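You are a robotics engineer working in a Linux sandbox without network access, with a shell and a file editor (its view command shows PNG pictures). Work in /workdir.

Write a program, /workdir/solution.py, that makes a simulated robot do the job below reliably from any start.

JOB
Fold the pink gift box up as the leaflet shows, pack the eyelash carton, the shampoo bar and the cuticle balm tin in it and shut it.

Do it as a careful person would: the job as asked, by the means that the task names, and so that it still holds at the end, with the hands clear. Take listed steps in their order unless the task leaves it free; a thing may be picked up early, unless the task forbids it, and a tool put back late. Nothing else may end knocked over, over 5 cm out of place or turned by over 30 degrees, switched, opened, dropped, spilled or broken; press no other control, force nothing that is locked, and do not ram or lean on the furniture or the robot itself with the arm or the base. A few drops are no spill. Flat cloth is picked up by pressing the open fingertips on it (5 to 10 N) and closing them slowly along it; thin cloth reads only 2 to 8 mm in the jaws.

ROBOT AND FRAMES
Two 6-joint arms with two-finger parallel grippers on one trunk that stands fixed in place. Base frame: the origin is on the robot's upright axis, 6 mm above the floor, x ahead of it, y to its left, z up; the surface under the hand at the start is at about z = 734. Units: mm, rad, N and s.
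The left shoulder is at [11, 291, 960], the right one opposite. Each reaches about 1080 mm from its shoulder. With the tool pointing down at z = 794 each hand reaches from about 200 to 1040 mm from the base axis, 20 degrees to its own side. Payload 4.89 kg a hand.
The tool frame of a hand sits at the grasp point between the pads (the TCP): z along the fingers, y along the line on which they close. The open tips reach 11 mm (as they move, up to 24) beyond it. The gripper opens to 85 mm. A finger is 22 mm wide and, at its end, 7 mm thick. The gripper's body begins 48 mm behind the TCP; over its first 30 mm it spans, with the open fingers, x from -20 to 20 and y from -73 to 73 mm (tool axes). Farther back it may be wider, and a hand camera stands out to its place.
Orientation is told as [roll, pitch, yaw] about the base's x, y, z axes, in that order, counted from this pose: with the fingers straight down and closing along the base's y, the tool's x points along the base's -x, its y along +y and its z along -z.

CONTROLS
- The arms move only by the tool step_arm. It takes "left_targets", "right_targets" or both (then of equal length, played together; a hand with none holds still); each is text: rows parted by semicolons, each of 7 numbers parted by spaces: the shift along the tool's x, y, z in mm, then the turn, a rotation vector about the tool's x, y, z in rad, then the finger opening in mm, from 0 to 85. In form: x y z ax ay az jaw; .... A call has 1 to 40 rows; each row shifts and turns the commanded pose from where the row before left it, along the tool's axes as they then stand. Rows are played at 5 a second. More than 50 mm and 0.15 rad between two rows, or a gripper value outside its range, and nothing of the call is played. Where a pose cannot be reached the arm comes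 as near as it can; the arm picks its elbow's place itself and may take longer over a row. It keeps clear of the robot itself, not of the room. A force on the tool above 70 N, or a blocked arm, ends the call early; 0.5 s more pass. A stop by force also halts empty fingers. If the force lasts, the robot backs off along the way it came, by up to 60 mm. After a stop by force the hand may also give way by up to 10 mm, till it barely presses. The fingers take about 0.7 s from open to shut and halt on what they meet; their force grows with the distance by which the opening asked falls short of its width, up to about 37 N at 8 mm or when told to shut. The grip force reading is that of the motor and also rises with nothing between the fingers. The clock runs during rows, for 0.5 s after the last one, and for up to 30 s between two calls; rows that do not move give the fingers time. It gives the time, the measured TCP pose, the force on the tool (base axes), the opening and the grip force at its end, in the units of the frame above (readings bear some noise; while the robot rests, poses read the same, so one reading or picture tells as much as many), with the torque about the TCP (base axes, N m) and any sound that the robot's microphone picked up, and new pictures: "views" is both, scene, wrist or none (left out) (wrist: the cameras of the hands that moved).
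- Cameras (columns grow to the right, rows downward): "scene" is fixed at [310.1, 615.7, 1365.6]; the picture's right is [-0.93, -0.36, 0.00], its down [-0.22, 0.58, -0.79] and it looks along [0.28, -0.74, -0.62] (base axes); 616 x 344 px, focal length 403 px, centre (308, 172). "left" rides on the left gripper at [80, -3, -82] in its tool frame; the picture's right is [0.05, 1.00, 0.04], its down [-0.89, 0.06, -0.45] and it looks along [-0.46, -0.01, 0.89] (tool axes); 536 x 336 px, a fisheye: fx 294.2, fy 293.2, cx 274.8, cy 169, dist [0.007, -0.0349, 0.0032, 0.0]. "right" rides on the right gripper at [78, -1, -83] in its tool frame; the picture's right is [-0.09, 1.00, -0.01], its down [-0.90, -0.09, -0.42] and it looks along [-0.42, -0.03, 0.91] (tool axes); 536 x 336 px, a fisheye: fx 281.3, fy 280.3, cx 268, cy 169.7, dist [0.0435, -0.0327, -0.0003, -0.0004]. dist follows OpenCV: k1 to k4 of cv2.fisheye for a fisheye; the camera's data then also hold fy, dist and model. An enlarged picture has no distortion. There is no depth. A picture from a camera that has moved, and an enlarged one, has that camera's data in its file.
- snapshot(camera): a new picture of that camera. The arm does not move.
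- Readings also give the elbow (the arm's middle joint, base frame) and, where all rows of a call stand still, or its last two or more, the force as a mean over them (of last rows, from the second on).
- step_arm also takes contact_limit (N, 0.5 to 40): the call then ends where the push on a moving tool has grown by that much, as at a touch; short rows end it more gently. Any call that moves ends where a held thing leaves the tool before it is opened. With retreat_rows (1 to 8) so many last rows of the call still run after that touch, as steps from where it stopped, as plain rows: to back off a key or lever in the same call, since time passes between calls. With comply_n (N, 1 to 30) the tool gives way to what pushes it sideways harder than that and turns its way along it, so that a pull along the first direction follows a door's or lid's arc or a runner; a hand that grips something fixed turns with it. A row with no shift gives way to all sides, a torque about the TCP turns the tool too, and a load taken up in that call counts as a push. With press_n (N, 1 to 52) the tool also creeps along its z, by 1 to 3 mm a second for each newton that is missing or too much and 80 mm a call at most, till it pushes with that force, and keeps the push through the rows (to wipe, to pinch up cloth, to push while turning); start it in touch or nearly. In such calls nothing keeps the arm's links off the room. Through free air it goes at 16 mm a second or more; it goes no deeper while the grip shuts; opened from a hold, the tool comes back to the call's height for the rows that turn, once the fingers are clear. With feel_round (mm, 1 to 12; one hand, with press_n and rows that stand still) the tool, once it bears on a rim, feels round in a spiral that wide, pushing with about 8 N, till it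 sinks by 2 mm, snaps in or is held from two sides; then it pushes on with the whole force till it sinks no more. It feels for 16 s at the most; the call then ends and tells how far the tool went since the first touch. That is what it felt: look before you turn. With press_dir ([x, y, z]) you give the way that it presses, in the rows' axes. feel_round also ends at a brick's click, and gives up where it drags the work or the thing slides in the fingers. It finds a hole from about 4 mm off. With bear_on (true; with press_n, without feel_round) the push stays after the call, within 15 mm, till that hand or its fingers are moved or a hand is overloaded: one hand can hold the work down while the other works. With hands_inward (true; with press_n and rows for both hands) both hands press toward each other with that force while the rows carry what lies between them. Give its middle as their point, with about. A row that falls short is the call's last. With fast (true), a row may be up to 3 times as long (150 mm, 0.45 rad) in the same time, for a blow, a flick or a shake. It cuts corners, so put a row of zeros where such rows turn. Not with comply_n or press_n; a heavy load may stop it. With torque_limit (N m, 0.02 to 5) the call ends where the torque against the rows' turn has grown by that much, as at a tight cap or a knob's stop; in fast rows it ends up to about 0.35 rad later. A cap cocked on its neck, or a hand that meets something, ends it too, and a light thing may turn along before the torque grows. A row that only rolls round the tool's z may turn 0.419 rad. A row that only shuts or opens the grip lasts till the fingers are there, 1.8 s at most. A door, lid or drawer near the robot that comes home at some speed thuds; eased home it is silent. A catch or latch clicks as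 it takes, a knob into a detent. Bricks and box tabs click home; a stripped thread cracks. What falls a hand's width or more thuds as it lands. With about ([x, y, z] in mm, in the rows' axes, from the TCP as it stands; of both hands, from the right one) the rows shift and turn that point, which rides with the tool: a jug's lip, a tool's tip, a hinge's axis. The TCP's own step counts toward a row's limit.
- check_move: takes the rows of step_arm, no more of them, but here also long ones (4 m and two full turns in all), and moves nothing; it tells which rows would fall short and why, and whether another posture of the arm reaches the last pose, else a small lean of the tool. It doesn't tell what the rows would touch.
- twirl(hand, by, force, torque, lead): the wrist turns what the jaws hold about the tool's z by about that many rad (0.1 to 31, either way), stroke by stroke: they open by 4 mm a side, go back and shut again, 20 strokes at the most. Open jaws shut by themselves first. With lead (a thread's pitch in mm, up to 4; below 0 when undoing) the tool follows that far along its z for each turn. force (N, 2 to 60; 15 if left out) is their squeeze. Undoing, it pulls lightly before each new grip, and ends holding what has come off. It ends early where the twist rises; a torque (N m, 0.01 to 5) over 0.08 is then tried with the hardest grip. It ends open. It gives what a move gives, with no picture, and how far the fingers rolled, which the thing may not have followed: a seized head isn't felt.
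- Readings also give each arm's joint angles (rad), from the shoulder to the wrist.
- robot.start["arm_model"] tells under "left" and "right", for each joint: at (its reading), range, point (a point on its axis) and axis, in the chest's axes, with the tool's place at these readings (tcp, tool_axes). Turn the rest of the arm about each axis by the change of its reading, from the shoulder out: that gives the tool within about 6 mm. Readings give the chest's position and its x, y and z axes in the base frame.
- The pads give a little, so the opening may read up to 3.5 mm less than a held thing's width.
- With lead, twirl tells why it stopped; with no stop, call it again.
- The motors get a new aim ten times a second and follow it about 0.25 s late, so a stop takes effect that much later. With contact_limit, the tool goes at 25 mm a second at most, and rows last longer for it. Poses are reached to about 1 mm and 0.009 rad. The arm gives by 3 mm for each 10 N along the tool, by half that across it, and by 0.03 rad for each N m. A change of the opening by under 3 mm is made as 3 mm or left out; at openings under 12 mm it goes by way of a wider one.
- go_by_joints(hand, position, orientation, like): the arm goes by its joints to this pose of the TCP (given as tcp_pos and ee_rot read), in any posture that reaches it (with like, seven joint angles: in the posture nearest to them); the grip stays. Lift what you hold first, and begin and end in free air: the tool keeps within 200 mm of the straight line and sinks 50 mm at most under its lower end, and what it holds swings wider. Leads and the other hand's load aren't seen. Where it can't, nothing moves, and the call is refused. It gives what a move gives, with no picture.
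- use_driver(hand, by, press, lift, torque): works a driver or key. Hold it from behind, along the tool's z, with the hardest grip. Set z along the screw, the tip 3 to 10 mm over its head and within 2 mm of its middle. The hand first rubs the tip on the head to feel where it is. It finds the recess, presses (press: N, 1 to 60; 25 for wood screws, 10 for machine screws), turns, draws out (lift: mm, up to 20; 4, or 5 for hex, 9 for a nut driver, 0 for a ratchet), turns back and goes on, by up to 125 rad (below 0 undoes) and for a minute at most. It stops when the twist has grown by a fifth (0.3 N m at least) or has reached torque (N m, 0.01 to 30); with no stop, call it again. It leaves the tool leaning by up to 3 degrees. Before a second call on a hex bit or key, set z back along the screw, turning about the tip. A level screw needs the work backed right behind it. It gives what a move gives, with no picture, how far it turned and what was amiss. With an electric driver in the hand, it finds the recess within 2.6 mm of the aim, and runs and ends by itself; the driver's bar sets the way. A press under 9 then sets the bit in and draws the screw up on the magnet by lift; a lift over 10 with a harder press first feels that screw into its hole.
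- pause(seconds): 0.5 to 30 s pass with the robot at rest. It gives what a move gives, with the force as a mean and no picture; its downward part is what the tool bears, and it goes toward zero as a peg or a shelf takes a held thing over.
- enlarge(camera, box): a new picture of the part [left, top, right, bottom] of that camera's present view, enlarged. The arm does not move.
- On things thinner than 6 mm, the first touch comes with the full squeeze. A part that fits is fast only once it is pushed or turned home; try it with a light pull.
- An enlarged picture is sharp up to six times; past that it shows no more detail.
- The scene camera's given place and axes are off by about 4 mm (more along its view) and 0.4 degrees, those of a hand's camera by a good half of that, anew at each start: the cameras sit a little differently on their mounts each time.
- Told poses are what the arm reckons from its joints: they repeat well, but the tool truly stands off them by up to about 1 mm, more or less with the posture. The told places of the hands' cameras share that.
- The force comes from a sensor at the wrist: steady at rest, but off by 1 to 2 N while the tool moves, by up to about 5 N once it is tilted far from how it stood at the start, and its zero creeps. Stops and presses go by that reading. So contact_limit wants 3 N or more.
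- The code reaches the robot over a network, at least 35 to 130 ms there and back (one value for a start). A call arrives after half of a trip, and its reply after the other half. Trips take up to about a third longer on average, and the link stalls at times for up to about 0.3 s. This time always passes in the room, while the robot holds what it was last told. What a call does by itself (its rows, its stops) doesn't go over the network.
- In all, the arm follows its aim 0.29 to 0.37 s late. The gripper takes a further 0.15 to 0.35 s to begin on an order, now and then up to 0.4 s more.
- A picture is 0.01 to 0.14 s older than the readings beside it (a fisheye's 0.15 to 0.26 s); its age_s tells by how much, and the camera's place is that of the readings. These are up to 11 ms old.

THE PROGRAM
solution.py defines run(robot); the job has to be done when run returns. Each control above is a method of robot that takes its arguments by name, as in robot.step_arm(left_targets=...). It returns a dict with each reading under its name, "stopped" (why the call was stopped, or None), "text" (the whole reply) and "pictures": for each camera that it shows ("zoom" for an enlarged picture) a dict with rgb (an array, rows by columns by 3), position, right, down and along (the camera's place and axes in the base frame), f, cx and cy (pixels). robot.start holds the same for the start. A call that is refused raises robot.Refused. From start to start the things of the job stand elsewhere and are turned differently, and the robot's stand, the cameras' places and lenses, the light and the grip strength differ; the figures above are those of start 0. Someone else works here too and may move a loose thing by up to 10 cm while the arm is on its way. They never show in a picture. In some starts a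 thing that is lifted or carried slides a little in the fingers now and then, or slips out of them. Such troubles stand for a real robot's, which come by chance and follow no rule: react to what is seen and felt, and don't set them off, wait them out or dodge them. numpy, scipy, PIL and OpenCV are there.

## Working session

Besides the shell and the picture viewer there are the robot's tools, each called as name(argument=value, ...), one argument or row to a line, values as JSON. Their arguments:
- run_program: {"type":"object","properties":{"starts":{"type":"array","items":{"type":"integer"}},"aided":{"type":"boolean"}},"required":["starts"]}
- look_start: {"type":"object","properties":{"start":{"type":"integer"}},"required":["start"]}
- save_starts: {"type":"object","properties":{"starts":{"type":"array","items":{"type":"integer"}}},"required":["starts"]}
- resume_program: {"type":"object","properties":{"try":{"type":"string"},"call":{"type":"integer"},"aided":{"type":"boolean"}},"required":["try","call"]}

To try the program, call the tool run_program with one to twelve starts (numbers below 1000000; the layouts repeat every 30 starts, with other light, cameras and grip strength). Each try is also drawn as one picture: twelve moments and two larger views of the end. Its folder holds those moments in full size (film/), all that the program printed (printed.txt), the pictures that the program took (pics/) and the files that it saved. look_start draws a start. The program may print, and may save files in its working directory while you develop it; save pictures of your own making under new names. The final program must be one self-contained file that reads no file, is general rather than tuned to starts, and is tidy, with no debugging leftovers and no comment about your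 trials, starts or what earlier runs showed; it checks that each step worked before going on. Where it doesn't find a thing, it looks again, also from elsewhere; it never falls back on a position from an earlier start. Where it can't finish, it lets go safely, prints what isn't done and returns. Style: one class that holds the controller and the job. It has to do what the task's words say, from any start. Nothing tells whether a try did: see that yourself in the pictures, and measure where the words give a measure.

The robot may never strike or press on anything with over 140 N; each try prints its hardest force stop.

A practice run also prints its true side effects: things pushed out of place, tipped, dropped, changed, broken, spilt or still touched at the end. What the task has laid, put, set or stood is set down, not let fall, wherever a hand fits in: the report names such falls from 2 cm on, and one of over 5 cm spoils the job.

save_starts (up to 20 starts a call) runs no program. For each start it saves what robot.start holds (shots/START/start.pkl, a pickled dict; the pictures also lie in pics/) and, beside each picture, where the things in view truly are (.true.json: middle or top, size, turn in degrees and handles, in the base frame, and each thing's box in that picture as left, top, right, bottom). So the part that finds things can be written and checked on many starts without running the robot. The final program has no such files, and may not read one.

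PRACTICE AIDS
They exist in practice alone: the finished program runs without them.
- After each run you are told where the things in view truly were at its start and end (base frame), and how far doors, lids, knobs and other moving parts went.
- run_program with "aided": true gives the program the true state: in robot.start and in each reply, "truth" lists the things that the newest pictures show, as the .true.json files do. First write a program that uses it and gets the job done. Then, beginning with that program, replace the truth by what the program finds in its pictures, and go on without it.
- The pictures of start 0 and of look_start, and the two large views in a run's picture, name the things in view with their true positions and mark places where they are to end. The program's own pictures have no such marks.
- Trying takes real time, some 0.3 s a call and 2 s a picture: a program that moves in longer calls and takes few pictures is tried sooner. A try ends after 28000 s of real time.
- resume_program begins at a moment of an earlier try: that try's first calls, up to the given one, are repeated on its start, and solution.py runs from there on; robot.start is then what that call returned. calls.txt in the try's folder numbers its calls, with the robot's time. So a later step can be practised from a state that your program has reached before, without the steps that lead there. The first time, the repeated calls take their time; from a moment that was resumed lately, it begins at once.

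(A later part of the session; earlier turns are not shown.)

run_program(
  starts=[81020,84001,87002,90013,93026,96010,99025,102014,105022,108023,111024,114029],
)

```text
start 81020: the program ran to its end; ended at 1088 s after 570 calls; force stops 0; side effects: none; picture: runs/074_start81020/film.png
truly, at the start (base frame, mm): pink gift box middle [496.0, 231.0, 750.0], turned -133.0 degrees; eyelash carton middle [592.0, -210.0, 763.0], turned -55.0 degrees; pink gift box inside top [499.0, 229.0, 752.0], turned -133.0 degrees; shampoo bar middle [661.0, -170.0, 764.0], turned -150.0 degrees; cuticle balm tin middle [731.0, -139.0, 763.0], turned 103.0 degrees; gift goods board middle [671.0, -184.0, 752.0], turned 122.0 degrees; pink gift box front wall middle [435.0, 288.0, 750.0], turned to 0.0 degrees (shut 90.0, open 0.0); pink gift box back wall middle [557.0, 174.0, 750.0], turned to -0.0 degrees (shut 90.0, open 0.0); pink gift box left outer wall middle [580.0, 321.0, 750.0], turned to -0.0 degrees (shut 90.0, open 0.0); pink gift box left front ear middle [513.0, 370.0, 750.0], turned to -0.0 degrees (shut 90.0, open 0.0); pink gift box left back ear middle [633.0, 258.0, 750.0], turned to 0.0 degrees (shut 90.0, open 0.0); pink gift box right outer wall middle [412.0, 141.0, 750.0], turned to -0.0 degrees (shut 90.0, open 0.0); pink gift box left wall top middle [602.0, 345.0, 750.0], turned to 0.0 degrees (shut 90.0, open 0.0); pink gift box right front ear middle [358.0, 204.0, 750.0], turned to -0.0 degrees (shut 90.0, open 0.0); pink gift box right back ear middle [478.0, 92.0, 750.0], turned to 0.0 degrees (shut 90.0, open 0.0); pink gift box lid middle [617.0, 118.0, 750.0], turned to -0.0 degrees (shut 90.0, open 0.0)
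truly, at the end (base frame, mm): pink gift box middle [534.0, 214.0, 750.0], turned -131.0 degrees; eyelash carton middle [533.0, 214.0, 760.0], turned 48.0 degrees; pink gift box inside top [537.0, 212.0, 752.0], turned -131.0 degrees; shampoo bar middle [520.0, 195.0, 777.0], turned 138.0 degrees; cuticle balm tin middle [556.0, 233.0, 776.0], turned 92.0 degrees; pink gift box left wall top middle [593.0, 282.0, 809.0], turned to 93.6 degrees (shut 90.0, open 0.0); pink gift box right wall top middle [474.0, 147.0, 809.0], turned to 94.0 degrees (shut 90.0, open 0.0); pink gift box left front ear middle [570.0, 302.0, 779.0], turned to 89.5 degrees (shut 90.0, open 0.0); pink gift box right front ear middle [451.0, 167.0, 779.0], turned to 89.5 degrees (shut 90.0, open 0.0); pink gift box left outer wall middle [595.0, 285.0, 780.0], turned to 89.5 degrees (shut 90.0, open 0.0); pink gift box right outer wall middle [472.0, 144.0, 780.0], turned to 89.5 degrees (shut 90.0, open 0.0); pink gift box left inner wall middle [591.0, 279.0, 780.0], turned to 85.7 degrees (shut 90.0, open 0.0); pink gift box right inner wall middle [477.0, 150.0, 780.0], turned to 85.3 degrees (shut 90.0, open 0.0); pink gift box left lid wing middle [588.0, 274.0, 785.0], turned to 93.6 degrees (shut 90.0, open 0.0); pink gift box right lid wing middle [481.0, 153.0, 785.0], turned to 93.7 degrees (shut 90.0, open 0.0); pink gift box left back ear middle [616.0, 262.0, 778.0], turned to 89.5 degrees (shut 90.0, open 0.0)
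truly, parts that move: pink gift box front wall turns from 90 (shut) to 0 (open) degrees: 0 at the start, 0 to 151.3 on the way, 89.3 at the end; pink gift box back wall turns from 90 (shut) to 0 (open) degrees: -0 at the start, -0 to 146.5 on the way, 91 at the end; pink gift box left outer wall turns from 90 (shut) to 0 (open) degrees: -0 at the start, -0 to 90.5 on the way, 89.5 at the end; pink gift box left front ear turns from 90 (shut) to 0 (open) degrees: -0 at the start, -46.1 to 152.6 on the way, 89.5 at the end; pink gift box left back ear turns from 90 (shut) to 0 (open) degrees: 0 at the start, -27.9 to 149.4 on the way, 89.5 at the end; pink gift box right outer wall turns from 90 (shut) to 0 (open) degrees: -0 at the start, -0 to 90.5 on the way, 89.5 at the end; pink gift box left wall top turns from 90 (shut) to 0 (open) degrees: 0 at the start, -0.4 to 94.8 on the way, 93.6 at the end; pink gift box right front ear turns from 90 (shut) to 0 (open) degrees: -0 at the start, -46.1 to 152.7 on the way, 89.5 at the end
The box is folded, packed and shut.

start 84001: the program ran to its end; ended at 1090 s after 572 calls; force stops 0; side effects: none; picture: runs/074_start84001/film.png
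truly, at the start (base frame, mm): pink gift box middle [703.0, 63.0, 734.0], turned -84.0 degrees; eyelash carton middle [660.0, -215.0, 746.0], turned 178.0 degrees; pink gift box inside top [707.0, 64.0, 735.0], turned -84.0 degrees; shampoo bar middle [635.0, -294.0, 748.0], turned -49.0 degrees; cuticle balm tin middle [638.0, -400.0, 747.0], turned 166.0 degrees; pink gift box left front ear middle [610.0, 168.0, 734.0], turned to -0.0 degrees (shut 90.0, open 0.0); pink gift box front wall middle [620.0, 55.0, 734.0], turned to 0.0 degrees (shut 90.0, open 0.0); gift goods board middle [650.0, -296.0, 735.0], turned 0.0 degrees; pink gift box left outer wall middle [691.0, 186.0, 734.0], turned to -0.0 degrees (shut 90.0, open 0.0); pink gift box left wall top middle [688.0, 218.0, 734.0], turned to 0.0 degrees (shut 90.0, open 0.0); pink gift box right front ear middle [632.0, -58.0, 734.0], turned to -0.0 degrees (shut 90.0, open 0.0); pink gift box left inner wall middle [685.0, 250.0, 734.0], turned to 0.0 degrees (shut 90.0, open 0.0); pink gift box left back ear middle [774.0, 184.0, 734.0], turned to 0.0 degrees (shut 90.0, open 0.0); pink gift box right outer wall middle [715.0, -59.0, 734.0], turned to -0.0 degrees (shut 90.0, open 0.0); pink gift box back wall middle [786.0, 71.0, 734.0], turned to -0.0 degrees (shut 90.0, open 0.0); pink gift box right inner wall middle [721.0, -124.0, 734.0], turned to 0.0 degrees (shut 90.0, open 0.0)
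truly, at the end (base frame, mm): pink gift box middle [719.0, 105.0, 734.0], turned -90.0 degrees; eyelash carton middle [720.0, 103.0, 743.0], turned -91.0 degrees; pink gift box inside top [723.0, 105.0, 735.0], turned -90.0 degrees; shampoo bar middle [719.0, 81.0, 761.0], turned -1.0 degrees; cuticle balm tin middle [724.0, 137.0, 760.0], turned -138.0 degrees; pink gift box left wall top middle [719.0, 195.0, 793.0], turned to 93.4 degrees (shut 90.0, open 0.0); pink gift box right wall top middle [720.0, 15.0, 793.0], turned to 92.0 degrees (shut 90.0, open 0.0); pink gift box left front ear middle [688.0, 195.0, 762.0], turned to 89.5 degrees (shut 90.0, open 0.0); pink gift box left outer wall middle [719.0, 199.0, 764.0], turned to 89.5 degrees (shut 90.0, open 0.0); pink gift box right front ear middle [689.0, 15.0, 762.0], turned to 89.5 degrees (shut 90.0, open 0.0); pink gift box right outer wall middle [720.0, 12.0, 764.0], turned to 89.5 degrees (shut 90.0, open 0.0); pink gift box left lid wing middle [720.0, 187.0, 769.0], turned to 89.0 degrees (shut 90.0, open 0.0); pink gift box left inner wall middle [719.0, 191.0, 764.0], turned to 85.9 degrees (shut 90.0, open 0.0); pink gift box right inner wall middle [720.0, 19.0, 764.0], turned to 87.3 degrees (shut 90.0, open 0.0); pink gift box right lid wing middle [721.0, 24.0, 769.0], turned to 91.4 degrees (shut 90.0, open 0.0); pink gift box left back ear middle [748.0, 195.0, 762.0], turned to 89.5 degrees (shut 90.0, open 0.0)
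truly, parts that move: pink gift box left front ear turns from 90 (shut) to 0 (open) degrees: -0 at the start, -39.4 to 152.7 on the way, 89.5 at the end; pink gift box front wall turns from 90 (shut) to 0 (open) degrees: 0 at the start, 0 to 149.7 on the way, 89.4 at the end; pink gift box left outer wall turns from 90 (shut) to 0 (open) degrees: -0 at the start, -0 to 90.4 on the way, 89.5 at the end; pink gift box left wall top turns from 90 (shut) to 0 (open) degrees: 0 at the start, -0.2 to 98.8 on the way, 93.4 at the end; pink gift box right front ear turns from 90 (shut) to 0 (open) degrees: -0 at the start, -39.4 to 151.1 on the way, 89.5 at the end; pink gift box left inner wall turns from 90 (shut) to 0 (open) degrees: 0 at the start, 0 to 108.8 on the way, 85.9 at the end; pink gift box left back ear turns from 90 (shut) to 0 (open) degrees: 0 at the start, -24.2 to 149.2 on the way, 89.5 at the end; pink gift box right outer wall turns from 90 (shut) to 0 (open) degrees: -0 at the start, -0 to 90.5 on the way, 89.5 at the end
The box is folded, packed and shut.

start 87002: the program ran to its end; ended at 1049 s after 555 calls; force stops 0; side effects: none; picture: runs/074_start87002/film.png
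truly, at the start (base frame, mm): pink gift box middle [699.0, 273.0, 743.0], turned -127.0 degrees; eyelash carton middle [711.0, -15.0, 756.0], turned -76.0 degrees; pink gift box inside top [703.0, 270.0, 744.0], turned -127.0 degrees; shampoo bar middle [802.0, -49.0, 756.0], turned -53.0 degrees; cuticle balm tin middle [903.0, -28.0, 756.0], turned 119.0 degrees; pink gift box right front ear middle [566.0, 230.0, 743.0], turned to -0.0 degrees (shut 90.0, open 0.0); pink gift box front wall middle [633.0, 322.0, 743.0], turned to 0.0 degrees (shut 90.0, open 0.0); pink gift box right outer wall middle [626.0, 174.0, 743.0], turned to -0.0 degrees (shut 90.0, open 0.0); pink gift box right wall top middle [607.0, 147.0, 743.0], turned to 0.0 degrees (shut 90.0, open 0.0); pink gift box left front ear middle [701.0, 413.0, 743.0], turned to -0.0 degrees (shut 90.0, open 0.0); pink gift box right inner wall middle [587.0, 121.0, 743.0], turned to 0.0 degrees (shut 90.0, open 0.0); gift goods board middle [806.0, -31.0, 744.0], turned 85.0 degrees; pink gift box right back ear middle [698.0, 132.0, 743.0], turned to 0.0 degrees (shut 90.0, open 0.0); pink gift box left outer wall middle [773.0, 371.0, 743.0], turned to -0.0 degrees (shut 90.0, open 0.0); pink gift box back wall middle [767.0, 223.0, 743.0], turned to -0.0 degrees (shut 90.0, open 0.0); pink gift box right lid wing middle [771.0, 90.0, 743.0], turned to 0.0 degrees (shut 90.0, open 0.0)
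truly, at the end (base frame, mm): pink gift box middle [707.0, 267.0, 743.0], turned -123.0 degrees; eyelash carton middle [713.0, 271.0, 753.0], turned -124.0 degrees; pink gift box inside top [711.0, 264.0, 744.0], turned -123.0 degrees; shampoo bar middle [694.0, 245.0, 770.0], turned -37.0 degrees; cuticle balm tin middle [729.0, 290.0, 770.0], turned 116.0 degrees; pink gift box right wall top middle [657.0, 191.0, 802.0], turned to 93.0 degrees (shut 90.0, open 0.0); pink gift box left wall top middle [757.0, 342.0, 802.0], turned to 92.5 degrees (shut 90.0, open 0.0); pink gift box right front ear middle [632.0, 208.0, 771.0], turned to 89.5 degrees (shut 90.0, open 0.0); pink gift box left front ear middle [731.0, 359.0, 771.0], turned to 89.5 degrees (shut 90.0, open 0.0); pink gift box right outer wall middle [656.0, 189.0, 773.0], turned to 89.5 degrees (shut 90.0, open 0.0); pink gift box left outer wall middle [759.0, 345.0, 773.0], turned to 89.5 degrees (shut 90.0, open 0.0); pink gift box right lid wing middle [663.0, 198.0, 778.0], turned to 90.7 degrees (shut 90.0, open 0.0); pink gift box right inner wall middle [660.0, 195.0, 773.0], turned to 86.3 degrees (shut 90.0, open 0.0); pink gift box left inner wall middle [755.0, 339.0, 773.0], turned to 86.8 degrees (shut 90.0, open 0.0); pink gift box left lid wing middle [753.0, 334.0, 778.0], turned to 92.9 degrees (shut 90.0, open 0.0); pink gift box right back ear middle [682.0, 175.0, 771.0], turned to 89.5 degrees (shut 90.0, open 0.0)
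truly, parts that move: pink gift box right front ear turns from 90 (shut) to 0 (open) degrees: -0 at the start, -29.1 to 151.7 on the way, 89.5 at the end; pink gift box front wall turns from 90 (shut) to 0 (open) degrees: 0 at the start, 0 to 147.3 on the way, 89.2 at the end; pink gift box right outer wall turns from 90 (shut) to 0 (open) degrees: -0 at the start, -0.1 to 90.5 on the way, 89.5 at the end; pink gift box right wall top turns from 90 (shut) to 0 (open) degrees: 0 at the start, 0 to 97.7 on the way, 93 at the end; pink gift box left front ear turns from 90 (shut) to 0 (open) degrees: -0 at the start, -29.1 to 152.2 on the way, 89.5 at the end; pink gift box right inner wall turns from 90 (shut) to 0 (open) degrees: 0 at the start, 0 to 108.3 on the way, 86.3 at the end; pink gift box right back ear turns from 90 (shut) to 0 (open) degrees: 0 at the start, -22.4 to 148.8 on the way, 89.5 at the end; pink gift box left outer wall turns from 90 (shut) to 0 (open) degrees: -0 at the start, -0 to 90.7 on the way, 89.5 at the end
The box is folded, packed and shut.

start 90013: the program ran to its end; ended at 1072 s after 555 calls; force stops 0; side effects: none; picture: runs/074_start90013/film.png
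truly, at the start (base frame, mm): pink gift box middle [414.0, 444.0, 737.0], turned -111.0 degrees; eyelash carton middle [671.0, -71.0, 751.0], turned 4.0 degrees; pink gift box inside top [417.0, 443.0, 739.0], turned -111.0 degrees; shampoo bar middle [653.0, 6.0, 752.0], turned -80.0 degrees; cuticle balm tin middle [657.0, 106.0, 752.0], turned 27.0 degrees; pink gift box back wall middle [492.0, 414.0, 737.0], turned to -0.0 degrees (shut 90.0, open 0.0); pink gift box left back ear middle [531.0, 521.0, 737.0], turned to 0.0 degrees (shut 90.0, open 0.0); pink gift box lid middle [568.0, 385.0, 737.0], turned to -0.0 degrees (shut 90.0, open 0.0); pink gift box left outer wall middle [458.0, 559.0, 737.0], turned to -0.0 degrees (shut 90.0, open 0.0); pink gift box left lid wing middle [606.0, 481.0, 737.0], turned to 0.0 degrees (shut 90.0, open 0.0); pink gift box right back ear middle [450.0, 308.0, 737.0], turned to 0.0 degrees (shut 90.0, open 0.0); pink gift box left wall top middle [470.0, 589.0, 737.0], turned to 0.0 degrees (shut 90.0, open 0.0); pink gift box front wall middle [336.0, 474.0, 737.0], turned to 0.0 degrees (shut 90.0, open 0.0); pink gift box right outer wall middle [370.0, 329.0, 737.0], turned to -0.0 degrees (shut 90.0, open 0.0); pink gift box right lid wing middle [531.0, 288.0, 737.0], turned to 0.0 degrees (shut 90.0, open 0.0); pink gift box left front ear middle [378.0, 580.0, 737.0], turned to -0.0 degrees (shut 90.0, open 0.0)
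truly, at the end (base frame, mm): pink gift box middle [532.0, 411.0, 737.0], turned -112.0 degrees; eyelash carton middle [535.0, 419.0, 747.0], turned 68.0 degrees; pink gift box inside top [535.0, 409.0, 739.0], turned -112.0 degrees; shampoo bar middle [523.0, 389.0, 765.0], turned 159.0 degrees; cuticle balm tin middle [548.0, 439.0, 765.0], turned 21.0 degrees; pink gift box left wall top middle [565.0, 495.0, 796.0], turned to 93.6 degrees (shut 90.0, open 0.0); pink gift box right wall top middle [498.0, 327.0, 796.0], turned to 93.9 degrees (shut 90.0, open 0.0); pink gift box left front ear middle [537.0, 506.0, 766.0], turned to 89.5 degrees (shut 90.0, open 0.0); pink gift box right front ear middle [470.0, 339.0, 766.0], turned to 89.5 degrees (shut 90.0, open 0.0); pink gift box left outer wall middle [567.0, 498.0, 767.0], turned to 89.5 degrees (shut 90.0, open 0.0); pink gift box right outer wall middle [497.0, 324.0, 767.0], turned to 89.6 degrees (shut 90.0, open 0.0); pink gift box left inner wall middle [564.0, 491.0, 767.0], turned to 85.7 degrees (shut 90.0, open 0.0); pink gift box left lid wing middle [563.0, 486.0, 773.0], turned to 93.0 degrees (shut 90.0, open 0.0); pink gift box right lid wing middle [502.0, 335.0, 773.0], turned to 91.2 degrees (shut 90.0, open 0.0); pink gift box right inner wall middle [499.0, 331.0, 767.0], turned to 85.4 degrees (shut 90.0, open 0.0); pink gift box left back ear middle [593.0, 483.0, 765.0], turned to 89.5 degrees (shut 90.0, open 0.0)
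truly, parts that move: pink gift box back wall turns from 90 (shut) to 0 (open) degrees: -0 at the start, -0 to 145.4 on the way, 91.1 at the end; pink gift box left back ear turns from 90 (shut) to 0 (open) degrees: 0 at the start, -25 to 149.1 on the way, 89.5 at the end; pink gift box lid turns from 90 (shut) to 0 (open) degrees: -0 at the start, -49.1 to 91.3 on the way, 91.3 at the end; pink gift box left outer wall turns from 90 (shut) to 0 (open) degrees: -0 at the start, -0 to 90.4 on the way, 89.5 at the end; pink gift box left lid wing turns from 90 (shut) to 0 (open) degrees: 0 at the start, -1 to 157.2 on the way, 93 at the end; pink gift box right back ear turns from 90 (shut) to 0 (open) degrees: 0 at the start, -25 to 148.4 on the way, 89.5 at the end; pink gift box left wall top turns from 90 (shut) to 0 (open) degrees: 0 at the start, -0.3 to 98.5 on the way, 93.6 at the end; pink gift box front wall turns from 90 (shut) to 0 (open) degrees: 0 at the start, 0 to 148.2 on the way, 89.3 at the end
The box is folded, packed and shut.

start 93026: the program ran to its end; ended at 1053 s after 529 calls; force stops 1, the hardest at 70 N; side effects: none; picture: runs/074_start93026/film.png
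truly, at the start (base frame, mm): pink gift box middle [500.0, 320.0, 746.0], turned -110.0 degrees; eyelash carton middle [586.0, -48.0, 758.0], turned 141.0 degrees; pink gift box inside top [504.0, 319.0, 747.0], turned -110.0 degrees; shampoo bar middle [644.0, 13.0, 761.0], turned 55.0 degrees; cuticle balm tin middle [721.0, 67.0, 759.0], turned 130.0 degrees; pink gift box left outer wall middle [542.0, 436.0, 746.0], turned to -0.0 degrees (shut 90.0, open 0.0); pink gift box left wall top middle [553.0, 467.0, 746.0], turned to 0.0 degrees (shut 90.0, open 0.0); pink gift box left back ear middle [616.0, 399.0, 746.0], turned to 0.0 degrees (shut 90.0, open 0.0); gift goods board middle [669.0, 0.0, 748.0], turned 132.0 degrees; pink gift box left front ear middle [461.0, 455.0, 746.0], turned to -0.0 degrees (shut 90.0, open 0.0); pink gift box left inner wall middle [564.0, 497.0, 746.0], turned to 0.0 degrees (shut 90.0, open 0.0); pink gift box back wall middle [579.0, 292.0, 746.0], turned to -0.0 degrees (shut 90.0, open 0.0); pink gift box front wall middle [422.0, 348.0, 746.0], turned to 0.0 degrees (shut 90.0, open 0.0); pink gift box left lid wing middle [691.0, 361.0, 746.0], turned to 0.0 degrees (shut 90.0, open 0.0); pink gift box lid middle [656.0, 264.0, 746.0], turned to -0.0 degrees (shut 90.0, open 0.0); pink gift box right outer wall middle [459.0, 204.0, 746.0], turned to -0.0 degrees (shut 90.0, open 0.0)
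truly, at the end (base frame, mm): pink gift box middle [519.0, 344.0, 746.0], turned -113.0 degrees; eyelash carton middle [520.0, 344.0, 755.0], turned -114.0 degrees; pink gift box inside top [523.0, 342.0, 747.0], turned -113.0 degrees; shampoo bar middle [512.0, 319.0, 773.0], turned -27.0 degrees; cuticle balm tin middle [535.0, 370.0, 771.0], turned 128.0 degrees; pink gift box right wall top middle [483.0, 261.0, 805.0], turned to 94.0 degrees (shut 90.0, open 0.0); pink gift box left wall top middle [555.0, 427.0, 805.0], turned to 93.5 degrees (shut 90.0, open 0.0); pink gift box right front ear middle [455.0, 273.0, 774.0], turned to 89.5 degrees (shut 90.0, open 0.0); pink gift box left front ear middle [527.0, 439.0, 774.0], turned to 89.5 degrees (shut 90.0, open 0.0); pink gift box right outer wall middle [482.0, 258.0, 776.0], turned to 89.5 degrees (shut 90.0, open 0.0); pink gift box left outer wall middle [556.0, 430.0, 776.0], turned to 89.5 degrees (shut 90.0, open 0.0); pink gift box right inner wall middle [485.0, 264.0, 775.0], turned to 85.3 degrees (shut 90.0, open 0.0); pink gift box right lid wing middle [488.0, 269.0, 781.0], turned to 92.1 degrees (shut 90.0, open 0.0); pink gift box left inner wall middle [553.0, 423.0, 776.0], turned to 85.8 degrees (shut 90.0, open 0.0); pink gift box left lid wing middle [552.0, 418.0, 781.0], turned to 91.3 degrees (shut 90.0, open 0.0); pink gift box right back ear middle [511.0, 249.0, 774.0], turned to 89.5 degrees (shut 90.0, open 0.0)
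truly, parts that move: pink gift box left outer wall turns from 90 (shut) to 0 (open) degrees: -0 at the start, -0 to 90.4 on the way, 89.5 at the end; pink gift box left wall top turns from 90 (shut) to 0 (open) degrees: 0 at the start, -0.1 to 98.3 on the way, 93.5 at the end; pink gift box left back ear turns from 90 (shut) to 0 (open) degrees: 0 at the start, -22.7 to 147.9 on the way, 89.5 at the end; pink gift box left front ear turns from 90 (shut) to 0 (open) degrees: -0 at the start, -39.4 to 152.4 on the way, 89.5 at the end; pink gift box left inner wall turns from 90 (shut) to 0 (open) degrees: 0 at the start, 0 to 110 on the way, 85.8 at the end; pink gift box back wall turns from 90 (shut) to 0 (open) degrees: -0 at the start, -0 to 144.6 on the way, 91.1 at the end; pink gift box front wall turns from 90 (shut) to 0 (open) degrees: 0 at the start, 0 to 149.6 on the way, 89.3 at the end; pink gift box left lid wing turns from 90 (shut) to 0 (open) degrees: 0 at the start, 0 to 155 on the way, 91.3 at the end
The box is folded, packed and shut.

start 96010: the program ran to its end; ended at 1097 s after 600 calls; force stops 0; side effects: none; picture: runs/074_start96010/film.png
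truly, at the start (base frame, mm): pink gift box middle [668.0, 1.0, 742.0], turned -84.0 degrees; eyelash carton middle [547.0, -306.0, 754.0], turned -86.0 degrees; pink gift box inside top [672.0, 2.0, 743.0], turned -84.0 degrees; shampoo bar middle [642.0, -318.0, 756.0], turned -88.0 degrees; cuticle balm tin middle [708.0, -327.0, 756.0], turned 59.0 degrees; pink gift box left front ear middle [575.0, 107.0, 742.0], turned to -0.0 degrees (shut 90.0, open 0.0); pink gift box left outer wall middle [656.0, 124.0, 742.0], turned to -0.0 degrees (shut 90.0, open 0.0); pink gift box front wall middle [585.0, -7.0, 742.0], turned to 0.0 degrees (shut 90.0, open 0.0); pink gift box left wall top middle [653.0, 157.0, 742.0], turned to 0.0 degrees (shut 90.0, open 0.0); pink gift box left inner wall middle [649.0, 189.0, 742.0], turned to 0.0 degrees (shut 90.0, open 0.0); pink gift box left back ear middle [738.0, 123.0, 742.0], turned to 0.0 degrees (shut 90.0, open 0.0); pink gift box back wall middle [751.0, 10.0, 742.0], turned to -0.0 degrees (shut 90.0, open 0.0); gift goods board middle [640.0, -314.0, 744.0], turned 95.0 degrees; pink gift box right front ear middle [597.0, -120.0, 742.0], turned to -0.0 degrees (shut 90.0, open 0.0); pink gift box right outer wall middle [680.0, -121.0, 742.0], turned to -0.0 degrees (shut 90.0, open 0.0); pink gift box left lid wing middle [823.0, 121.0, 742.0], turned to 0.0 degrees (shut 90.0, open 0.0)
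truly, at the end (base frame, mm): pink gift box middle [675.0, 41.0, 742.0], turned -86.0 degrees; eyelash carton middle [675.0, 38.0, 751.0], turned -86.0 degrees; pink gift box inside top [679.0, 41.0, 743.0], turned -86.0 degrees; shampoo bar middle [679.0, 15.0, 767.0], turned -179.0 degrees; cuticle balm tin middle [678.0, 69.0, 767.0], turned 107.0 degrees; pink gift box left wall top middle [669.0, 131.0, 801.0], turned to 93.8 degrees (shut 90.0, open 0.0); pink gift box right wall top middle [682.0, -49.0, 801.0], turned to 93.8 degrees (shut 90.0, open 0.0); pink gift box left front ear middle [638.0, 128.0, 770.0], turned to 89.5 degrees (shut 90.0, open 0.0); pink gift box left outer wall middle [668.0, 134.0, 772.0], turned to 89.5 degrees (shut 90.0, open 0.0); pink gift box right front ear middle [651.0, -51.0, 770.0], turned to 89.5 degrees (shut 90.0, open 0.0); pink gift box right outer wall middle [682.0, -53.0, 772.0], turned to 89.5 degrees (shut 90.0, open 0.0); pink gift box left inner wall middle [669.0, 127.0, 771.0], turned to 85.5 degrees (shut 90.0, open 0.0); pink gift box left lid wing middle [670.0, 121.0, 777.0], turned to 93.2 degrees (shut 90.0, open 0.0); pink gift box right lid wing middle [682.0, -41.0, 777.0], turned to 91.2 degrees (shut 90.0, open 0.0); pink gift box right inner wall middle [682.0, -45.0, 771.0], turned to 85.5 degrees (shut 90.0, open 0.0); pink gift box left back ear middle [698.0, 133.0, 770.0], turned to 89.5 degrees (shut 90.0, open 0.0)
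truly, parts that move: pink gift box left front ear turns from 90 (shut) to 0 (open) degrees: -0 at the start, -27.9 to 152.5 on the way, 89.5 at the end; pink gift box left outer wall turns from 90 (shut) to 0 (open) degrees: -0 at the start, -0 to 90.4 on the way, 89.5 at the end; pink gift box front wall turns from 90 (shut) to 0 (open) degrees: 0 at the start, 0 to 146.9 on the way, 89.3 at the end; pink gift box left wall top turns from 90 (shut) to 0 (open) degrees: 0 at the start, -0.3 to 98.6 on the way, 93.8 at the end; pink gift box left inner wall turns from 90 (shut) to 0 (open) degrees: 0 at the start, 0 to 110.7 on the way, 85.5 at the end; pink gift box left back ear turns from 90 (shut) to 0 (open) degrees: 0 at the start, -27.9 to 149.7 on the way, 89.5 at the end; pink gift box back wall turns from 90 (shut) to 0 (open) degrees: -0 at the start, -0 to 146.6 on the way, 91.1 at the end; pink gift box right front ear turns from 90 (shut) to 0 (open) degrees: -0 at the start, -27.9 to 151.1 on the way, 89.5 at the end
The box is folded, packed and shut.

start 99025: the program ran to its end; ended at 1011 s after 546 calls; force stops 0; side effects: none; picture: runs/074_start99025/film.png
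truly, at the start (base frame, mm): pink gift box middle [505.0, 137.0, 734.0], turned -50.0 degrees; eyelash carton middle [634.0, -328.0, 747.0], turned 109.0 degrees; pink gift box inside top [508.0, 139.0, 736.0], turned -50.0 degrees; shampoo bar middle [565.0, -347.0, 749.0], turned -66.0 degrees; cuticle balm tin middle [502.0, -397.0, 747.0], turned 67.0 degrees; gift goods board middle [582.0, -358.0, 736.0], turned -63.0 degrees; pink gift box right outer wall middle [585.0, 43.0, 734.0], turned to -0.0 degrees (shut 90.0, open 0.0); pink gift box right back ear middle [641.0, 103.0, 734.0], turned to 0.0 degrees (shut 90.0, open 0.0); pink gift box right wall top middle [606.0, 18.0, 734.0], turned to 0.0 degrees (shut 90.0, open 0.0); pink gift box right front ear middle [516.0, -3.0, 734.0], turned to -0.0 degrees (shut 90.0, open 0.0); pink gift box back wall middle [569.0, 191.0, 734.0], turned to -0.0 degrees (shut 90.0, open 0.0); pink gift box front wall middle [442.0, 83.0, 734.0], turned to 0.0 degrees (shut 90.0, open 0.0); pink gift box right inner wall middle [627.0, -7.0, 734.0], turned to 0.0 degrees (shut 90.0, open 0.0); pink gift box right lid wing middle [699.0, 165.0, 734.0], turned to 0.0 degrees (shut 90.0, open 0.0); pink gift box lid middle [631.0, 244.0, 734.0], turned to -0.0 degrees (shut 90.0, open 0.0); pink gift box left outer wall middle [425.0, 230.0, 734.0], turned to -0.0 degrees (shut 90.0, open 0.0)
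truly, at the end (base frame, mm): pink gift box middle [610.0, 126.0, 734.0], turned -53.0 degrees; eyelash carton middle [613.0, 124.0, 744.0], turned -53.0 degrees; pink gift box inside top [613.0, 129.0, 736.0], turned -53.0 degrees; shampoo bar middle [626.0, 107.0, 762.0], turned 37.0 degrees; cuticle balm tin middle [597.0, 155.0, 760.0], turned 156.0 degrees; pink gift box left wall top middle [555.0, 198.0, 793.0], turned to 94.0 degrees (shut 90.0, open 0.0); pink gift box right wall top middle [665.0, 55.0, 793.0], turned to 92.9 degrees (shut 90.0, open 0.0); pink gift box left front ear middle [531.0, 180.0, 763.0], turned to 89.5 degrees (shut 90.0, open 0.0); pink gift box left outer wall middle [553.0, 201.0, 764.0], turned to 89.6 degrees (shut 90.0, open 0.0); pink gift box right front ear middle [640.0, 36.0, 763.0], turned to 89.5 degrees (shut 90.0, open 0.0); pink gift box right outer wall middle [667.0, 52.0, 764.0], turned to 89.5 degrees (shut 90.0, open 0.0); pink gift box left inner wall middle [558.0, 195.0, 764.0], turned to 85.3 degrees (shut 90.0, open 0.0); pink gift box left lid wing middle [562.0, 192.0, 770.0], turned to 92.1 degrees (shut 90.0, open 0.0); pink gift box right inner wall middle [663.0, 58.0, 764.0], turned to 86.4 degrees (shut 90.0, open 0.0); pink gift box right lid wing middle [660.0, 62.0, 770.0], turned to 91.2 degrees (shut 90.0, open 0.0); pink gift box left back ear middle [579.0, 216.0, 762.0], turned to 89.5 degrees (shut 90.0, open 0.0)
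truly, parts that move: pink gift box right outer wall turns from 90 (shut) to 0 (open) degrees: -0 at the start, -0 to 90.5 on the way, 89.5 at the end; pink gift box right back ear turns from 90 (shut) to 0 (open) degrees: 0 at the start, -28.7 to 147.8 on the way, 89.5 at the end; pink gift box right wall top turns from 90 (shut) to 0 (open) degrees: 0 at the start, -0.4 to 94.8 on the way, 92.9 at the end; pink gift box right front ear turns from 90 (shut) to 0 (open) degrees: -0 at the start, -33.2 to 152 on the way, 89.5 at the end; pink gift box back wall turns from 90 (shut) to 0 (open) degrees: -0 at the start, -0 to 147.2 on the way, 91.1 at the end; pink gift box front wall turns from 90 (shut) to 0 (open) degrees: 0 at the start, 0 to 148.2 on the way, 89.3 at the end; pink gift box right inner wall turns from 90 (shut) to 0 (open) degrees: 0 at the start, 0 to 107.9 on the way, 86.4 at the end; pink gift box right lid wing turns from 90 (shut) to 0 (open) degrees: 0 at the start, 0 to 154.9 on the way, 91.2 at the end
The box is folded, packed and shut.

start 102014: the program ran to its end; ended at 979 s after 521 calls; force stops 0; side effects: none; picture: runs/074_start102014/film.png
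truly, at the start (base frame, mm): pink gift box middle [594.0, 345.0, 738.0], turned -51.0 degrees; eyelash carton middle [746.0, -60.0, 751.0], turned 71.0 degrees; pink gift box inside top [597.0, 347.0, 740.0], turned -51.0 degrees; shampoo bar middle [685.0, -33.0, 752.0], turned -120.0 degrees; cuticle balm tin middle [606.0, 23.0, 752.0], turned 156.0 degrees; pink gift box back wall middle [659.0, 397.0, 738.0], turned to -0.0 degrees (shut 90.0, open 0.0); pink gift box left back ear middle [586.0, 485.0, 738.0], turned to 0.0 degrees (shut 90.0, open 0.0); pink gift box left outer wall middle [516.0, 440.0, 738.0], turned to -0.0 degrees (shut 90.0, open 0.0); pink gift box lid middle [722.0, 448.0, 738.0], turned to -0.0 degrees (shut 90.0, open 0.0); pink gift box front wall middle [529.0, 292.0, 738.0], turned to 0.0 degrees (shut 90.0, open 0.0); pink gift box right back ear middle [729.0, 308.0, 738.0], turned to 0.0 degrees (shut 90.0, open 0.0); gift goods board middle [693.0, -14.0, 740.0], turned -118.0 degrees; pink gift box right outer wall middle [671.0, 249.0, 738.0], turned to -0.0 degrees (shut 90.0, open 0.0); pink gift box left wall top middle [496.0, 466.0, 738.0], turned to 0.0 degrees (shut 90.0, open 0.0); pink gift box left lid wing middle [658.0, 529.0, 738.0], turned to 0.0 degrees (shut 90.0, open 0.0); pink gift box left front ear middle [458.0, 382.0, 738.0], turned to -0.0 degrees (shut 90.0, open 0.0)
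truly, at the end (base frame, mm): pink gift box middle [604.0, 354.0, 738.0], turned -56.0 degrees; eyelash carton middle [611.0, 359.0, 747.0], turned 122.0 degrees; pink gift box inside top [607.0, 356.0, 740.0], turned -56.0 degrees; shampoo bar middle [620.0, 334.0, 764.0], turned -146.0 degrees; cuticle balm tin middle [591.0, 384.0, 764.0], turned -154.0 degrees; pink gift box left wall top middle [553.0, 429.0, 797.0], turned to 93.6 degrees (shut 90.0, open 0.0); pink gift box right wall top middle [655.0, 279.0, 797.0], turned to 93.3 degrees (shut 90.0, open 0.0); pink gift box left front ear middle [528.0, 411.0, 767.0], turned to 89.5 degrees (shut 90.0, open 0.0); pink gift box right front ear middle [629.0, 262.0, 767.0], turned to 89.5 degrees (shut 90.0, open 0.0); pink gift box left outer wall middle [552.0, 432.0, 768.0], turned to 89.5 degrees (shut 90.0, open 0.0); pink gift box right outer wall middle [657.0, 277.0, 768.0], turned to 89.5 degrees (shut 90.0, open 0.0); pink gift box left inner wall middle [556.0, 426.0, 768.0], turned to 85.7 degrees (shut 90.0, open 0.0); pink gift box left lid wing middle [559.0, 421.0, 773.0], turned to 93.0 degrees (shut 90.0, open 0.0); pink gift box right inner wall middle [653.0, 283.0, 768.0], turned to 86.0 degrees (shut 90.0, open 0.0); pink gift box right lid wing middle [650.0, 288.0, 773.0], turned to 93.6 degrees (shut 90.0, open 0.0); pink gift box left back ear middle [578.0, 445.0, 766.0], turned to 89.5 degrees (shut 90.0, open 0.0)
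truly, parts that move: pink gift box back wall turns from 90 (shut) to 0 (open) degrees: -0 at the start, -0 to 146.6 on the way, 91.2 at the end; pink gift box left back ear turns from 90 (shut) to 0 (open) degrees: 0 at the start, -27.9 to 147 on the way, 89.5 at the end; pink gift box left outer wall turns from 90 (shut) to 0 (open) degrees: -0 at the start, -0 to 90.5 on the way, 89.5 at the end; pink gift box lid turns from 90 (shut) to 0 (open) degrees: -0 at the start, -49.9 to 91.3 on the way, 91.2 at the end; pink gift box front wall turns from 90 (shut) to 0 (open) degrees: 0 at the start, 0 to 149.7 on the way, 89.2 at the end; pink gift box right back ear turns from 90 (shut) to 0 (open) degrees: 0 at the start, -27.9 to 148.7 on the way, 89.5 at the end; pink gift box right outer wall turns from 90 (shut) to 0 (open) degrees: -0 at the start, -0 to 90.4 on the way, 89.5 at the end; pink gift box left wall top turns from 90 (shut) to 0 (open) degrees: 0 at the start, -0.2 to 98.6 on the way, 93.6 at the end
The box is folded, packed and shut.

start 105022: the program ran to its end; ended at 1012 s after 524 calls; force stops 0; side effects: none; picture: runs/074_start105022/film.png
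truly, at the start (base frame, mm): pink gift box middle [625.0, 71.0, 751.0], turned -83.0 degrees; eyelash carton middle [550.0, -325.0, 763.0], turned -114.0 degrees; pink gift box inside top [629.0, 72.0, 752.0], turned -83.0 degrees; shampoo bar middle [486.0, -284.0, 765.0], turned 105.0 degrees; cuticle balm tin middle [445.0, -206.0, 764.0], turned -2.0 degrees; pink gift box left front ear middle [529.0, 174.0, 751.0], turned to -0.0 degrees (shut 90.0, open 0.0); pink gift box left outer wall middle [609.0, 194.0, 751.0], turned to -0.0 degrees (shut 90.0, open 0.0); pink gift box left wall top middle [605.0, 226.0, 751.0], turned to 0.0 degrees (shut 90.0, open 0.0); pink gift box front wall middle [542.0, 61.0, 751.0], turned to 0.0 degrees (shut 90.0, open 0.0); pink gift box left inner wall middle [601.0, 258.0, 751.0], turned to 0.0 degrees (shut 90.0, open 0.0); gift goods board middle [506.0, -271.0, 752.0], turned -152.0 degrees; pink gift box left back ear middle [692.0, 195.0, 751.0], turned to 0.0 degrees (shut 90.0, open 0.0); pink gift box back wall middle [708.0, 82.0, 751.0], turned to -0.0 degrees (shut 90.0, open 0.0); pink gift box right front ear middle [558.0, -52.0, 751.0], turned to -0.0 degrees (shut 90.0, open 0.0); pink gift box right outer wall middle [640.0, -51.0, 751.0], turned to -0.0 degrees (shut 90.0, open 0.0); pink gift box left lid wing middle [776.0, 195.0, 751.0], turned to 0.0 degrees (shut 90.0, open 0.0)
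truly, at the end (base frame, mm): pink gift box middle [639.0, 73.0, 751.0], turned -87.0 degrees; eyelash carton middle [639.0, 80.0, 760.0], turned -87.0 degrees; pink gift box inside top [643.0, 73.0, 752.0], turned -87.0 degrees; shampoo bar middle [643.0, 50.0, 776.0], turned 3.0 degrees; cuticle balm tin middle [643.0, 105.0, 776.0], turned 26.0 degrees; pink gift box right wall top middle [643.0, -17.0, 810.0], turned to 92.1 degrees (shut 90.0, open 0.0); pink gift box left wall top middle [635.0, 163.0, 810.0], turned to 93.2 degrees (shut 90.0, open 0.0); pink gift box left front ear middle [604.0, 162.0, 779.0], turned to 89.5 degrees (shut 90.0, open 0.0); pink gift box right front ear middle [612.0, -18.0, 779.0], turned to 89.5 degrees (shut 90.0, open 0.0); pink gift box left outer wall middle [635.0, 167.0, 781.0], turned to 89.5 degrees (shut 90.0, open 0.0); pink gift box right outer wall middle [643.0, -20.0, 781.0], turned to 89.5 degrees (shut 90.0, open 0.0); pink gift box right inner wall middle [643.0, -13.0, 781.0], turned to 87.2 degrees (shut 90.0, open 0.0); pink gift box left inner wall middle [635.0, 160.0, 780.0], turned to 86.1 degrees (shut 90.0, open 0.0); pink gift box left lid wing middle [636.0, 154.0, 786.0], turned to 92.8 degrees (shut 90.0, open 0.0); pink gift box right lid wing middle [643.0, -7.0, 786.0], turned to 93.2 degrees (shut 90.0, open 0.0); pink gift box right back ear middle [673.0, -15.0, 778.0], turned to 89.5 degrees (shut 90.0, open 0.0)
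truly, parts that move: pink gift box left front ear turns from 90 (shut) to 0 (open) degrees: -0 at the start, -40.7 to 151.6 on the way, 89.5 at the end; pink gift box left outer wall turns from 90 (shut) to 0 (open) degrees: -0 at the start, -0 to 90.5 on the way, 89.5 at the end; pink gift box left wall top turns from 90 (shut) to 0 (open) degrees: 0 at the start, -0.3 to 99 on the way, 93.2 at the end; pink gift box front wall turns from 90 (shut) to 0 (open) degrees: 0 at the start, 0 to 150 on the way, 89.3 at the end; pink gift box left inner wall turns from 90 (shut) to 0 (open) degrees: 0 at the start, 0 to 109.2 on the way, 86.1 at the end; pink gift box left back ear turns from 90 (shut) to 0 (open) degrees: 0 at the start, -26.3 to 149.8 on the way, 89.5 at the end; pink gift box back wall turns from 90 (shut) to 0 (open) degrees: -0 at the start, -0 to 145.9 on the way, 91.1 at the end; pink gift box right front ear turns from 90 (shut) to 0 (open) degrees: -0 at the start, -40.7 to 152.7 on the way, 89.5 at the end
The box is folded, packed and shut.

start 108023: the program ran to its end; ended at 954 s after 513 calls; force stops 0; side effects: none; picture: runs/074_start108023/film.png
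truly, at the start (base frame, mm): pink gift box middle [653.0, 197.0, 744.0], turned -81.0 degrees; eyelash carton middle [852.0, -146.0, 757.0], turned 149.0 degrees; pink gift box inside top [657.0, 198.0, 746.0], turned -81.0 degrees; shampoo bar middle [820.0, -222.0, 758.0], turned 145.0 degrees; cuticle balm tin middle [773.0, -283.0, 758.0], turned 132.0 degrees; pink gift box front wall middle [571.0, 183.0, 744.0], turned to 0.0 degrees (shut 90.0, open 0.0); pink gift box left front ear middle [553.0, 296.0, 744.0], turned to -0.0 degrees (shut 90.0, open 0.0); pink gift box right front ear middle [590.0, 71.0, 744.0], turned to -0.0 degrees (shut 90.0, open 0.0); pink gift box right inner wall middle [683.0, 11.0, 744.0], turned to 0.0 degrees (shut 90.0, open 0.0); pink gift box left outer wall middle [633.0, 318.0, 744.0], turned to -0.0 degrees (shut 90.0, open 0.0); pink gift box left wall top middle [627.0, 351.0, 744.0], turned to 0.0 degrees (shut 90.0, open 0.0); pink gift box right wall top middle [678.0, 43.0, 744.0], turned to 0.0 degrees (shut 90.0, open 0.0); pink gift box right outer wall middle [673.0, 76.0, 744.0], turned to -0.0 degrees (shut 90.0, open 0.0); gift goods board middle [808.0, -201.0, 746.0], turned -30.0 degrees; pink gift box left inner wall middle [622.0, 382.0, 744.0], turned to 0.0 degrees (shut 90.0, open 0.0); pink gift box back wall middle [735.0, 210.0, 744.0], turned to -0.0 degrees (shut 90.0, open 0.0)
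truly, at the end (base frame, mm): pink gift box middle [668.0, 203.0, 744.0], turned -84.0 degrees; eyelash carton middle [670.0, 199.0, 754.0], turned -85.0 degrees; pink gift box inside top [672.0, 203.0, 746.0], turned -84.0 degrees; shampoo bar middle [672.0, 176.0, 770.0], turned -176.0 degrees; cuticle balm tin middle [670.0, 234.0, 770.0], turned -178.0 degrees; pink gift box left wall top middle [659.0, 293.0, 803.0], turned to 93.5 degrees (shut 90.0, open 0.0); pink gift box right wall top middle [677.0, 113.0, 803.0], turned to 91.4 degrees (shut 90.0, open 0.0); pink gift box left front ear middle [629.0, 290.0, 773.0], turned to 89.5 degrees (shut 90.0, open 0.0); pink gift box left outer wall middle [659.0, 296.0, 774.0], turned to 89.5 degrees (shut 90.0, open 0.0); pink gift box right front ear middle [646.0, 110.0, 773.0], turned to 89.5 degrees (shut 90.0, open 0.0); pink gift box right outer wall middle [677.0, 110.0, 774.0], turned to 89.5 degrees (shut 90.0, open 0.0); pink gift box left inner wall middle [659.0, 289.0, 774.0], turned to 85.8 degrees (shut 90.0, open 0.0); pink gift box left lid wing middle [661.0, 284.0, 780.0], turned to 91.6 degrees (shut 90.0, open 0.0); pink gift box right inner wall middle [676.0, 117.0, 774.0], turned to 87.9 degrees (shut 90.0, open 0.0); pink gift box right lid wing middle [677.0, 122.0, 780.0], turned to 91.1 degrees (shut 90.0, open 0.0); pink gift box left back ear middle [689.0, 295.0, 772.0], turned to 89.5 degrees (shut 90.0, open 0.0)
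truly, parts that move: pink gift box front wall turns from 90 (shut) to 0 (open) degrees: 0 at the start, 0 to 147.8 on the way, 89.3 at the end; pink gift box left front ear turns from 90 (shut) to 0 (open) degrees: -0 at the start, -31.4 to 152.7 on the way, 89.5 at the end; pink gift box right front ear turns from 90 (shut) to 0 (open) degrees: -0 at the start, -31.4 to 153.4 on the way, 89.5 at the end; pink gift box right inner wall turns from 90 (shut) to 0 (open) degrees: 0 at the start, 0 to 108.8 on the way, 87.9 at the end; pink gift box left outer wall turns from 90 (shut) to 0 (open) degrees: -0 at the start, -0 to 90.5 on the way, 89.5 at the end; pink gift box left wall top turns from 90 (shut) to 0 (open) degrees: 0 at the start, -0.2 to 98.5 on the way, 93.5 at the end; pink gift box right wall top turns from 90 (shut) to 0 (open) degrees: 0 at the start, -0.2 to 93.7 on the way, 91.4 at the end; pink gift box right outer wall turns from 90 (shut) to 0 (open) degrees: -0 at the start, -0 to 90.5 on the way, 89.5 at the end
The box is folded, packed and shut.

start 111024: the program ran to its end; ended at 1031 s after 519 calls; force stops 0; side effects: none; picture: runs/074_start111024/film.png
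truly, at the start (base frame, mm): pink gift box middle [587.0, 320.0, 736.0], turned -87.0 degrees; eyelash carton middle [723.0, 57.0, 748.0], turned 105.0 degrees; pink gift box inside top [591.0, 321.0, 738.0], turned -87.0 degrees; shampoo bar middle [807.0, 71.0, 751.0], turned 160.0 degrees; cuticle balm tin middle [865.0, 143.0, 750.0], turned 15.0 degrees; pink gift box left inner wall middle [576.0, 508.0, 736.0], turned to 0.0 degrees (shut 90.0, open 0.0); pink gift box left wall top middle [578.0, 476.0, 736.0], turned to 0.0 degrees (shut 90.0, open 0.0); pink gift box left outer wall middle [580.0, 443.0, 736.0], turned to -0.0 degrees (shut 90.0, open 0.0); pink gift box left front ear middle [499.0, 429.0, 736.0], turned to -0.0 degrees (shut 90.0, open 0.0); pink gift box left back ear middle [663.0, 439.0, 736.0], turned to 0.0 degrees (shut 90.0, open 0.0); pink gift box right inner wall middle [598.0, 133.0, 736.0], turned to 0.0 degrees (shut 90.0, open 0.0); pink gift box right wall top middle [596.0, 165.0, 736.0], turned to 0.0 degrees (shut 90.0, open 0.0); pink gift box left lid wing middle [747.0, 433.0, 736.0], turned to 0.0 degrees (shut 90.0, open 0.0); pink gift box front wall middle [504.0, 316.0, 736.0], turned to 0.0 degrees (shut 90.0, open 0.0); pink gift box back wall middle [671.0, 325.0, 736.0], turned to -0.0 degrees (shut 90.0, open 0.0); pink gift box right outer wall middle [594.0, 198.0, 736.0], turned to -0.0 degrees (shut 90.0, open 0.0)
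truly, at the end (base frame, mm): pink gift box middle [601.0, 324.0, 736.0], turned -90.0 degrees; eyelash carton middle [603.0, 328.0, 745.0], turned 90.0 degrees; pink gift box inside top [605.0, 324.0, 738.0], turned -90.0 degrees; shampoo bar middle [601.0, 299.0, 763.0], turned -180.0 degrees; cuticle balm tin middle [606.0, 357.0, 762.0], turned 36.0 degrees; pink gift box right wall top middle [601.0, 234.0, 795.0], turned to 92.9 degrees (shut 90.0, open 0.0); pink gift box left wall top middle [600.0, 414.0, 795.0], turned to 93.5 degrees (shut 90.0, open 0.0); pink gift box right front ear middle [571.0, 234.0, 765.0], turned to 89.5 degrees (shut 90.0, open 0.0); pink gift box left front ear middle [570.0, 414.0, 765.0], turned to 89.5 degrees (shut 90.0, open 0.0); pink gift box right outer wall middle [601.0, 231.0, 766.0], turned to 89.5 degrees (shut 90.0, open 0.0); pink gift box left outer wall middle [600.0, 418.0, 766.0], turned to 89.5 degrees (shut 90.0, open 0.0); pink gift box right inner wall middle [601.0, 238.0, 766.0], turned to 86.4 degrees (shut 90.0, open 0.0); pink gift box right lid wing middle [602.0, 243.0, 772.0], turned to 91.9 degrees (shut 90.0, open 0.0); pink gift box left inner wall middle [600.0, 411.0, 766.0], turned to 85.8 degrees (shut 90.0, open 0.0); pink gift box left lid wing middle [601.0, 406.0, 772.0], turned to 91.3 degrees (shut 90.0, open 0.0); pink gift box right back ear middle [631.0, 234.0, 764.0], turned to 89.5 degrees (shut 90.0, open 0.0)
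truly, parts that move: pink gift box left inner wall turns from 90 (shut) to 0 (open) degrees: 0 at the start, 0 to 108.6 on the way, 85.8 at the end; pink gift box left wall top turns from 90 (shut) to 0 (open) degrees: 0 at the start, 0 to 98.6 on the way, 93.5 at the end; pink gift box left outer wall turns from 90 (shut) to 0 (open) degrees: -0 at the start, -0 to 90.5 on the way, 89.5 at the end; pink gift box left front ear turns from 90 (shut) to 0 (open) degrees: -0 at the start, -41.8 to 152.2 on the way, 89.5 at the end; pink gift box left back ear turns from 90 (shut) to 0 (open) degrees: 0 at the start, -27.9 to 148.7 on the way, 89.6 at the end; pink gift box right inner wall turns from 90 (shut) to 0 (open) degrees: 0 at the start, 0 to 111 on the way, 86.4 at the end; pink gift box right wall top turns from 90 (shut) to 0 (open) degrees: 0 at the start, -0.2 to 94.5 on the way, 92.9 at the end; pink gift box left lid wing turns from 90 (shut) to 0 (open) degrees: 0 at the start, -0.6 to 156.3 on the way, 91.3 at the end
The box is folded, packed and shut.

start 114029: the program ran to its end; ended at 991 s after 523 calls; force stops 0; side effects: none; picture: runs/074_start114029/film.png
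truly, at the start (base frame, mm): pink gift box middle [668.0, -26.0, 734.0], turned -91.0 degrees; eyelash carton middle [532.0, -505.0, 746.0], turned -33.0 degrees; pink gift box inside top [672.0, -26.0, 735.0], turned -91.0 degrees; shampoo bar middle [606.0, -449.0, 748.0], turned -69.0 degrees; cuticle balm tin middle [671.0, -437.0, 747.0], turned 165.0 degrees; pink gift box front wall middle [585.0, -24.0, 734.0], turned to 0.0 degrees (shut 90.0, open 0.0); pink gift box left front ear middle [589.0, 89.0, 734.0], turned to -0.0 degrees (shut 90.0, open 0.0); pink gift box left outer wall middle [671.0, 97.0, 734.0], turned to -0.0 degrees (shut 90.0, open 0.0); pink gift box right front ear middle [584.0, -138.0, 734.0], turned to -0.0 degrees (shut 90.0, open 0.0); pink gift box left wall top middle [672.0, 129.0, 734.0], turned to 0.0 degrees (shut 90.0, open 0.0); pink gift box left inner wall middle [673.0, 162.0, 734.0], turned to 0.0 degrees (shut 90.0, open 0.0); gift goods board middle [604.0, -461.0, 735.0], turned 121.0 degrees; pink gift box right outer wall middle [665.0, -149.0, 734.0], turned to -0.0 degrees (shut 90.0, open 0.0); pink gift box back wall middle [752.0, -28.0, 734.0], turned to -0.0 degrees (shut 90.0, open 0.0); pink gift box left back ear middle [753.0, 85.0, 734.0], turned to 0.0 degrees (shut 90.0, open 0.0); pink gift box right wall top middle [665.0, -182.0, 734.0], turned to 0.0 degrees (shut 90.0, open 0.0)
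truly, at the end (base frame, mm): pink gift box middle [682.0, -31.0, 734.0], turned -87.0 degrees; eyelash carton middle [684.0, -34.0, 743.0], turned 93.0 degrees; pink gift box inside top [686.0, -31.0, 735.0], turned -87.0 degrees; shampoo bar middle [686.0, -56.0, 761.0], turned 3.0 degrees; cuticle balm tin middle [686.0, 0.0, 760.0], turned -135.0 degrees; pink gift box left wall top middle [677.0, 59.0, 792.0], turned to 93.9 degrees (shut 90.0, open 0.0); pink gift box right wall top middle [688.0, -121.0, 792.0], turned to 94.1 degrees (shut 90.0, open 0.0); pink gift box left front ear middle [646.0, 57.0, 762.0], turned to 89.5 degrees (shut 90.0, open 0.0); pink gift box left outer wall middle [677.0, 62.0, 763.0], turned to 89.6 degrees (shut 90.0, open 0.0); pink gift box right front ear middle [657.0, -123.0, 762.0], turned to 89.5 degrees (shut 90.0, open 0.0); pink gift box right outer wall middle [688.0, -125.0, 763.0], turned to 89.6 degrees (shut 90.0, open 0.0); pink gift box left inner wall middle [677.0, 55.0, 763.0], turned to 85.4 degrees (shut 90.0, open 0.0); pink gift box left lid wing middle [678.0, 50.0, 769.0], turned to 92.4 degrees (shut 90.0, open 0.0); pink gift box right inner wall middle [688.0, -118.0, 763.0], turned to 85.2 degrees (shut 90.0, open 0.0); pink gift box right lid wing middle [688.0, -113.0, 769.0], turned to 91.7 degrees (shut 90.0, open 0.0); pink gift box left back ear middle [707.0, 60.0, 761.0], turned to 89.5 degrees (shut 90.0, open 0.0)
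truly, parts that move: pink gift box front wall turns from 90 (shut) to 0 (open) degrees: 0 at the start, 0 to 149.3 on the way, 89.3 at the end; pink gift box left front ear turns from 90 (shut) to 0 (open) degrees: -0 at the start, -38.1 to 151.6 on the way, 89.5 at the end; pink gift box left outer wall turns from 90 (shut) to 0 (open) degrees: -0 at the start, -0 to 90.5 on the way, 89.6 at the end; pink gift box right front ear turns from 90 (shut) to 0 (open) degrees: -0 at the start, -38.1 to 151.7 on the way, 89.5 at the end; pink gift box left wall top turns from 90 (shut) to 0 (open) degrees: 0 at the start, -0.2 to 94.3 on the way, 93.9 at the end; pink gift box left inner wall turns from 90 (shut) to 0 (open) degrees: 0 at the start, 0 to 110.5 on the way, 85.4 at the end; pink gift box right outer wall turns from 90 (shut) to 0 (open) degrees: -0 at the start, -0 to 90.5 on the way, 89.6 at the end; pink gift box back wall turns from 90 (shut) to 0 (open) degrees: -0 at the start, -0 to 145.7 on the way, 91.1 at the end
The box is folded, packed and shut.
```

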